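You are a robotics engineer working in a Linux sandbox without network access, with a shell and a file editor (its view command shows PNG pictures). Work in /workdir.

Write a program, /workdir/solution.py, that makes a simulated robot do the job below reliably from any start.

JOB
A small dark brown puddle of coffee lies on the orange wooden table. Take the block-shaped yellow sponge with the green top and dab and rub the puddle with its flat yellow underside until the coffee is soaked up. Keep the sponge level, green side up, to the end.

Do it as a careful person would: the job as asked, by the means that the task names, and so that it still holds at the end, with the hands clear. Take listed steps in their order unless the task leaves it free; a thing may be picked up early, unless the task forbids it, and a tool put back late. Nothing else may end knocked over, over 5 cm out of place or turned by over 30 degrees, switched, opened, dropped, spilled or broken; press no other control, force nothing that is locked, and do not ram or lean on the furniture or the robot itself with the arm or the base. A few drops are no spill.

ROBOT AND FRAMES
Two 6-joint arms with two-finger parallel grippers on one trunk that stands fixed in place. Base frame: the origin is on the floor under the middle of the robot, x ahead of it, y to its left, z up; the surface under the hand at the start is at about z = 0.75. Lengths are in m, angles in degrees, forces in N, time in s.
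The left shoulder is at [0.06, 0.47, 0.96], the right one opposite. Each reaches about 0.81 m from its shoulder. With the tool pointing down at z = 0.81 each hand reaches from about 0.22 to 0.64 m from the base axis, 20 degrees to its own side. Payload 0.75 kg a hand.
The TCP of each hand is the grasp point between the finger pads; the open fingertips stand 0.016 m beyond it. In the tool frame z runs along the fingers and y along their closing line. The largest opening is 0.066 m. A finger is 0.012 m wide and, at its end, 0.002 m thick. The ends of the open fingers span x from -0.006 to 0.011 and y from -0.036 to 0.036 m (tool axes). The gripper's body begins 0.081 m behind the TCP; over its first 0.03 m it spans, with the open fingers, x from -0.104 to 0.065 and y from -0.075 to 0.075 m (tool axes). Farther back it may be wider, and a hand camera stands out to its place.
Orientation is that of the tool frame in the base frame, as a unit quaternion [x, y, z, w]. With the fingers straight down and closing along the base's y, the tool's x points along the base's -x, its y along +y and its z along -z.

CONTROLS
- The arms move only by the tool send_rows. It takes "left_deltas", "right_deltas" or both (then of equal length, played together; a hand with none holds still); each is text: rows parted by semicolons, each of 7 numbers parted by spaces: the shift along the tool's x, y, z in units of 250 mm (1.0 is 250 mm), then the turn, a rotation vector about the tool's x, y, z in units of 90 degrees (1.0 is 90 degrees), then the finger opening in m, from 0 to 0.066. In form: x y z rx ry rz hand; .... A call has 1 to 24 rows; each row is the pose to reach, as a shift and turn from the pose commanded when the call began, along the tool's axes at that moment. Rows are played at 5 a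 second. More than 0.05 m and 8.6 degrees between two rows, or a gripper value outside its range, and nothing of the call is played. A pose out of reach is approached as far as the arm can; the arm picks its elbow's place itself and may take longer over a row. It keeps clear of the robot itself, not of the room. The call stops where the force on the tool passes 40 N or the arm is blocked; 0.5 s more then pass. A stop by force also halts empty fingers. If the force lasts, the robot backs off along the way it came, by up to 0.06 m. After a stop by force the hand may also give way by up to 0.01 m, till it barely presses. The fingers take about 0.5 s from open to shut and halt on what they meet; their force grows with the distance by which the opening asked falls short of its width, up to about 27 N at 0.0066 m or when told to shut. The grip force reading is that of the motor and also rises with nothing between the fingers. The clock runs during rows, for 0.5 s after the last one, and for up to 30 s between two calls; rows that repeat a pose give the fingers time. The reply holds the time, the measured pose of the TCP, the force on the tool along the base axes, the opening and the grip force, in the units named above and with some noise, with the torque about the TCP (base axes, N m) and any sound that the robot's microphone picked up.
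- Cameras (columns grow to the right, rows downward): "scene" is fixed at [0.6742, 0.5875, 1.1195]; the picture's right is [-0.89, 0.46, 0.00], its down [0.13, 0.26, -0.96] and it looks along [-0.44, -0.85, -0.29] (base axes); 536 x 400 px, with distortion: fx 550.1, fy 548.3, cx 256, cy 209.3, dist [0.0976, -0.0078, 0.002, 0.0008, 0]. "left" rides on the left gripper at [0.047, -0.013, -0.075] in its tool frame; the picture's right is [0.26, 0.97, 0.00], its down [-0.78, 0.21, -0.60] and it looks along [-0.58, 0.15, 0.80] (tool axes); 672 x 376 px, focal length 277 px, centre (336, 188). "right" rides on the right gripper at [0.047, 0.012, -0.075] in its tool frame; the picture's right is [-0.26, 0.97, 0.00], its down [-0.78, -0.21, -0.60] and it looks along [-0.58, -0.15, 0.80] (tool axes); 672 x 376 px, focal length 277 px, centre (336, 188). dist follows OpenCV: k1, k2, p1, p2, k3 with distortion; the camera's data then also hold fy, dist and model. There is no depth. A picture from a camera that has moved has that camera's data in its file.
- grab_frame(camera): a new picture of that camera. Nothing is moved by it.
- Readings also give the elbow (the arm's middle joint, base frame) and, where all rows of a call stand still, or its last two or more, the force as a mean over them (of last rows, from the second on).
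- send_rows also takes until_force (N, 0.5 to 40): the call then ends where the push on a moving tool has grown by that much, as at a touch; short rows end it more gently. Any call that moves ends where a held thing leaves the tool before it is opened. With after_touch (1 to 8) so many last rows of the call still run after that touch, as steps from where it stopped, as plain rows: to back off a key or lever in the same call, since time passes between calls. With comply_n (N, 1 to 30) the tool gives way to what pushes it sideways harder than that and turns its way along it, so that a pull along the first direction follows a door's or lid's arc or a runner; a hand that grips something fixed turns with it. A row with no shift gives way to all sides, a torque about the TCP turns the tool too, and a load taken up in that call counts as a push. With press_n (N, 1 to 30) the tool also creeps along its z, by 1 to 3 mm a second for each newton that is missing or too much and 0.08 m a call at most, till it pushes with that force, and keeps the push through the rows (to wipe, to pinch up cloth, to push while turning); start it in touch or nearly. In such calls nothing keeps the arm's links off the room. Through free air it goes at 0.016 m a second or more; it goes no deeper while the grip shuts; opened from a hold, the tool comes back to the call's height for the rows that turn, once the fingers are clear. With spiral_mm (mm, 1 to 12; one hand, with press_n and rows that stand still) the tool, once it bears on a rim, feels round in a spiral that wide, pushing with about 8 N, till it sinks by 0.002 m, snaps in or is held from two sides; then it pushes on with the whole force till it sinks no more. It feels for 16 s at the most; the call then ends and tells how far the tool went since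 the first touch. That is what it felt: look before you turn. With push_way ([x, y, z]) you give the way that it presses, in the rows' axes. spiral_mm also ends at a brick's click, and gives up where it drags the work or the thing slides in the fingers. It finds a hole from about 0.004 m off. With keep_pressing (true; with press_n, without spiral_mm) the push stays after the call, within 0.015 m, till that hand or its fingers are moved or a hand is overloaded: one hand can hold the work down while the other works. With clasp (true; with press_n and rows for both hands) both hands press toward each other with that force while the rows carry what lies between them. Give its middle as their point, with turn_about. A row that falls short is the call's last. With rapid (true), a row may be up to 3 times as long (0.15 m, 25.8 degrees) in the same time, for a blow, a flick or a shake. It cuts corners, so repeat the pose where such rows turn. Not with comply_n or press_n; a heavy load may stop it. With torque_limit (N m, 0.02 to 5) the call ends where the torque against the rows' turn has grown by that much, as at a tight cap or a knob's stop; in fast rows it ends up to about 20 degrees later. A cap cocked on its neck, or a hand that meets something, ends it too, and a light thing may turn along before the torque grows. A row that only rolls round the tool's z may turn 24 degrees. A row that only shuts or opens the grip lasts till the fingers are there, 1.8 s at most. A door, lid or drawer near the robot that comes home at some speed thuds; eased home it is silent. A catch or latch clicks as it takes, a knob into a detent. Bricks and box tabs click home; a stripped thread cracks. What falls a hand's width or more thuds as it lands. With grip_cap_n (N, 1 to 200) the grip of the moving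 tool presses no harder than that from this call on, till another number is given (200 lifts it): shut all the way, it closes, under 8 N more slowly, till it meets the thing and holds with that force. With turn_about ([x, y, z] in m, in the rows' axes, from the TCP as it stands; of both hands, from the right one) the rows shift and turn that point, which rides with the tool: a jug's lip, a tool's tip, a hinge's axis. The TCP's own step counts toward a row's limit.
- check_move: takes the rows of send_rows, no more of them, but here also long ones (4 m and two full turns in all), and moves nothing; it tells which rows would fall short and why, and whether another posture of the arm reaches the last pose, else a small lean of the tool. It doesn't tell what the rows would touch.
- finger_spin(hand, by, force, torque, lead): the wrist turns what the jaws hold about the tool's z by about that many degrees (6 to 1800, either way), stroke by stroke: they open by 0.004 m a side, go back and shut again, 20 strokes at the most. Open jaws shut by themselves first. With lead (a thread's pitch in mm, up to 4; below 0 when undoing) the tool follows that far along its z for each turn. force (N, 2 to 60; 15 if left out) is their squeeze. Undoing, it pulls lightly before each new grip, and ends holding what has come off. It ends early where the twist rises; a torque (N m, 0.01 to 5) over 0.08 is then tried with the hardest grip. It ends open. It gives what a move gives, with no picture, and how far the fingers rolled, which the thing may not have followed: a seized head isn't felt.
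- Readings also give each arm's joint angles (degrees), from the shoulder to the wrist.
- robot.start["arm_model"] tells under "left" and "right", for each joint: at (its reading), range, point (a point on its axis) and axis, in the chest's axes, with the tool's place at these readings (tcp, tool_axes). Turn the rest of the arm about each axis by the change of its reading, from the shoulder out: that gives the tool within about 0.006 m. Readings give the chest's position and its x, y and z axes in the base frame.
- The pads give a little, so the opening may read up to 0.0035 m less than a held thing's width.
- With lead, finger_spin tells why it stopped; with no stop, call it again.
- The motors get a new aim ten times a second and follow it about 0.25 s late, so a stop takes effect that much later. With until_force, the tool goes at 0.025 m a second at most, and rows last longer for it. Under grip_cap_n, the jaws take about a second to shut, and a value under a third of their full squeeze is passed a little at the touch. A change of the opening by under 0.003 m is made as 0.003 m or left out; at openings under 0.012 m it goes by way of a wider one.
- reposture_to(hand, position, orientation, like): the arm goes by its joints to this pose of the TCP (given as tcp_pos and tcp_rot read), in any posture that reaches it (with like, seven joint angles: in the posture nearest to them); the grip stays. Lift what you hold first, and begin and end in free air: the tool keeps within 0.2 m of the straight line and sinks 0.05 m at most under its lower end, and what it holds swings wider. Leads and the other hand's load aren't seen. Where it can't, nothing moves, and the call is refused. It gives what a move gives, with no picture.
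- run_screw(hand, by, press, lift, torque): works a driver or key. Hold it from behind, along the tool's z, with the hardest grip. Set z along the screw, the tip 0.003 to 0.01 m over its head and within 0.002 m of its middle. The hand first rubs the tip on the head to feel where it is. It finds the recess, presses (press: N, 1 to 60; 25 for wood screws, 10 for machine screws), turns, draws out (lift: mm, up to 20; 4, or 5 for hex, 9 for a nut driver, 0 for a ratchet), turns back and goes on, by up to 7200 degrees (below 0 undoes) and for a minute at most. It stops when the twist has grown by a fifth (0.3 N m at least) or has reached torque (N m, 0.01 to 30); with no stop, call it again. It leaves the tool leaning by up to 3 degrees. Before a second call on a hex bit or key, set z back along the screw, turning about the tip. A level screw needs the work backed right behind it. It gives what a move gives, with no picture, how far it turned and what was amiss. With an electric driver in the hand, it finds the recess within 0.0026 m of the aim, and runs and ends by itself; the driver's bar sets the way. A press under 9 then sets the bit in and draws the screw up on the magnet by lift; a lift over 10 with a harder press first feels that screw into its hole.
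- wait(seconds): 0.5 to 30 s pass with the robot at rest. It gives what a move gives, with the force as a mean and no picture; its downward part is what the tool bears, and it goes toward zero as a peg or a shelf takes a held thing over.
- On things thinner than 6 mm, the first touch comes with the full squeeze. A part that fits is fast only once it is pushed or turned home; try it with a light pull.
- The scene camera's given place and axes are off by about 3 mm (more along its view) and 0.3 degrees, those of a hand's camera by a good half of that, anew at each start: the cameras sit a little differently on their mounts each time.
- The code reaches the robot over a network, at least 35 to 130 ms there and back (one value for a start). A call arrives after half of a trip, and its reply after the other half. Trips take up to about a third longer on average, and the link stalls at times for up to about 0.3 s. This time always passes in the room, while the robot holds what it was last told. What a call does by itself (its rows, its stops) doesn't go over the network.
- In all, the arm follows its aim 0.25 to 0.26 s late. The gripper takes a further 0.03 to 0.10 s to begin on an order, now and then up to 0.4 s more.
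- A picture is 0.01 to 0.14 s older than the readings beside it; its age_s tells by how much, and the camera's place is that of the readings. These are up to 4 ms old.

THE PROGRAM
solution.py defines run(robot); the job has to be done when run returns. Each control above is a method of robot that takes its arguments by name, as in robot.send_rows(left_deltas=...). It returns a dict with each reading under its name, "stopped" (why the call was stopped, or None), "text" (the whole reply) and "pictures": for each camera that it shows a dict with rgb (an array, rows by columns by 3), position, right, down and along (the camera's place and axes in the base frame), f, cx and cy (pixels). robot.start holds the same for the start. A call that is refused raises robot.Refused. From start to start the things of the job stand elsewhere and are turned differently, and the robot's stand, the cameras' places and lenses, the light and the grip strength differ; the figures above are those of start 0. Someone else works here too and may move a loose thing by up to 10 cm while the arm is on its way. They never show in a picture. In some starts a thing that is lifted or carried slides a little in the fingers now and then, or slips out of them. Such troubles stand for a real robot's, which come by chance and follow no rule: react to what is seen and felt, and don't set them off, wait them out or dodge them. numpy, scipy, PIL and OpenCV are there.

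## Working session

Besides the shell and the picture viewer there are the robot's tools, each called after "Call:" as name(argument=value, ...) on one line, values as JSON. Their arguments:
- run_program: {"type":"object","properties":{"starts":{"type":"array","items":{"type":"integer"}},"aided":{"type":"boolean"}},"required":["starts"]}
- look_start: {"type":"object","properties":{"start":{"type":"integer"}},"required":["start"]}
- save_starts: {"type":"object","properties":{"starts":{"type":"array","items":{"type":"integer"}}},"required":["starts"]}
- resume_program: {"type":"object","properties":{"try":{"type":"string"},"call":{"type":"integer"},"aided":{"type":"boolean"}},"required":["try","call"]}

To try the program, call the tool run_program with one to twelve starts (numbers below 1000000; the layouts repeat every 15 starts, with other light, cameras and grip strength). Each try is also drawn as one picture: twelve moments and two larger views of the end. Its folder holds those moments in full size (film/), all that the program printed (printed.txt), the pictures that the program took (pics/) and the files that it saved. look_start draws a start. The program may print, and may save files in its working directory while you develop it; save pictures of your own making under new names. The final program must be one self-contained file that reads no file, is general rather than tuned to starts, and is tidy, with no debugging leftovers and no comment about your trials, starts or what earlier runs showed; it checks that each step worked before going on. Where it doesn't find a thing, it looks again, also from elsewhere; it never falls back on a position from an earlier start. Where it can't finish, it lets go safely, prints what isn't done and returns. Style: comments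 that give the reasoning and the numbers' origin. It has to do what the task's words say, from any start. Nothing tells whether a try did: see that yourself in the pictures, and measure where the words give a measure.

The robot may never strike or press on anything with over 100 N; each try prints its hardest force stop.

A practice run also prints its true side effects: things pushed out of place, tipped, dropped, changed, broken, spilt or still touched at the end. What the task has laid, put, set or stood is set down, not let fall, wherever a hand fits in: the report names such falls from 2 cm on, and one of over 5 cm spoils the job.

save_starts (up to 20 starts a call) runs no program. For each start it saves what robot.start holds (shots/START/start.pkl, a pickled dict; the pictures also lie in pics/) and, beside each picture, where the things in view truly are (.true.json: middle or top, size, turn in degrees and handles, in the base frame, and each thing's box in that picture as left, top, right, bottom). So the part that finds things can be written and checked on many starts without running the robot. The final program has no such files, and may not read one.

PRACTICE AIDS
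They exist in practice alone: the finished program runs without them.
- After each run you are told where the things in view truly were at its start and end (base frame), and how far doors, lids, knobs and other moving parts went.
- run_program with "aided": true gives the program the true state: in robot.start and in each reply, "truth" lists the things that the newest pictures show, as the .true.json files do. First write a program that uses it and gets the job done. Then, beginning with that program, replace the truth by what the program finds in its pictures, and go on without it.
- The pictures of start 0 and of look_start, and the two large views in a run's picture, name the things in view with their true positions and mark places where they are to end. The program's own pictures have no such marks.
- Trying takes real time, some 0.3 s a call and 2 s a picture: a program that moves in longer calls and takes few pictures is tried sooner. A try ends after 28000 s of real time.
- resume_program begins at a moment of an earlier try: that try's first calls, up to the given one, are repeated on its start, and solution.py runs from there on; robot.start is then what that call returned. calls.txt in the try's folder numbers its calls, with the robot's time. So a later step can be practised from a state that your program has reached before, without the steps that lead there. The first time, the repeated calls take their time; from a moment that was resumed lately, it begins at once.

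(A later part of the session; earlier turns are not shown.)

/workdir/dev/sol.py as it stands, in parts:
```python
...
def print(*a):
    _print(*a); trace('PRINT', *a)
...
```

View /workdir/dev/t_031.png

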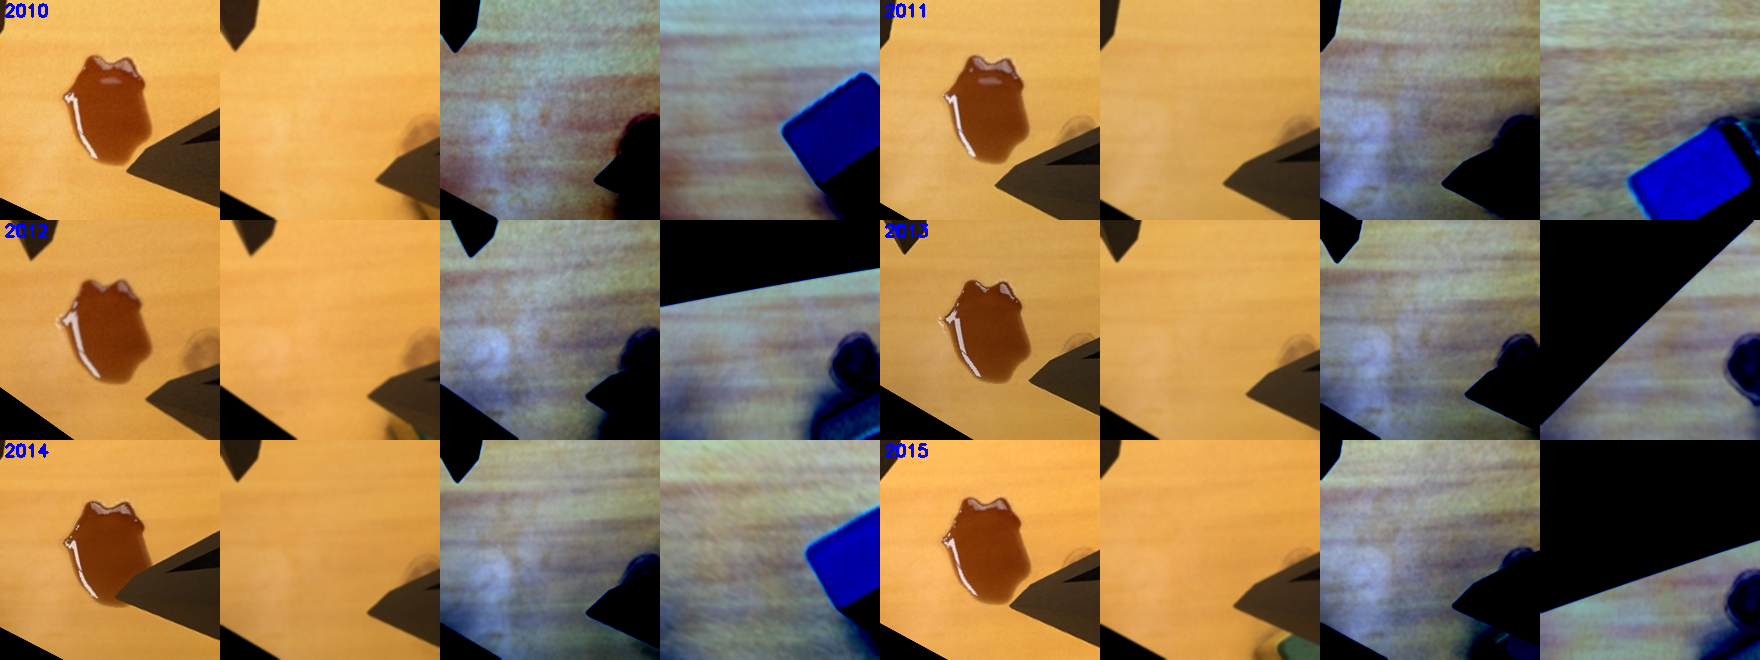

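View /workdir/dev/t_end.png

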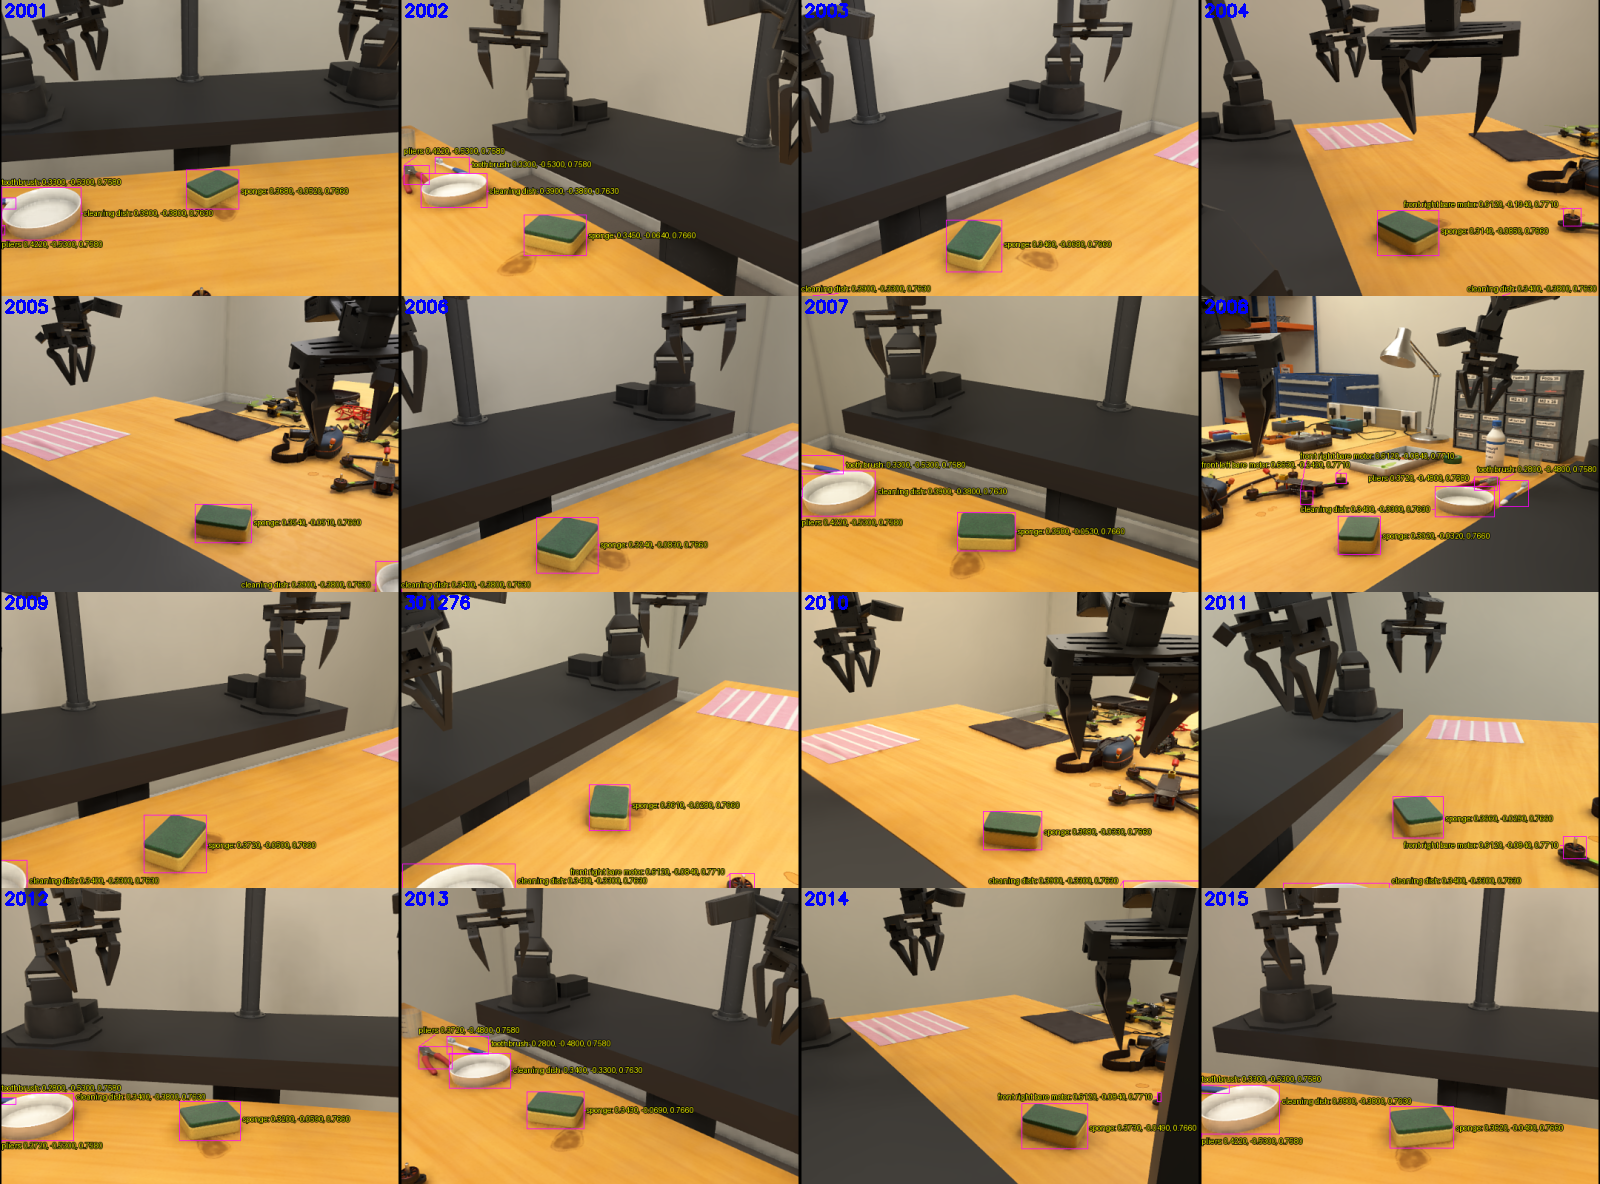

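```bash
cd /workdir; for d in runs/030_* runs/031_*; do cmp -s solution.py $d/solution.py || echo "differs: $d"; done; python -c "import ast;ast.parse(open('solution.py').read());print('parses')"; grep -nE 'DEV|trace|truth|open\(|pickle|imwrite' solution.py; grep -n '^import\|^from' solution.py; cat runs/030_*/printed.txt runs/031_*/printed.txt | sort | uniq -c; wc -l solution.py
```

```text
parses
14:from collections import namedtuple
16:import cv2
17:import numpy as np
18:from scipy import ndimage
19:from scipy.optimize import least_squares
20:from scipy.spatial.transform import Rotation
     16 The coffee is soaked up; the sponge lies level and the hands are clear.
995 solution.py
```

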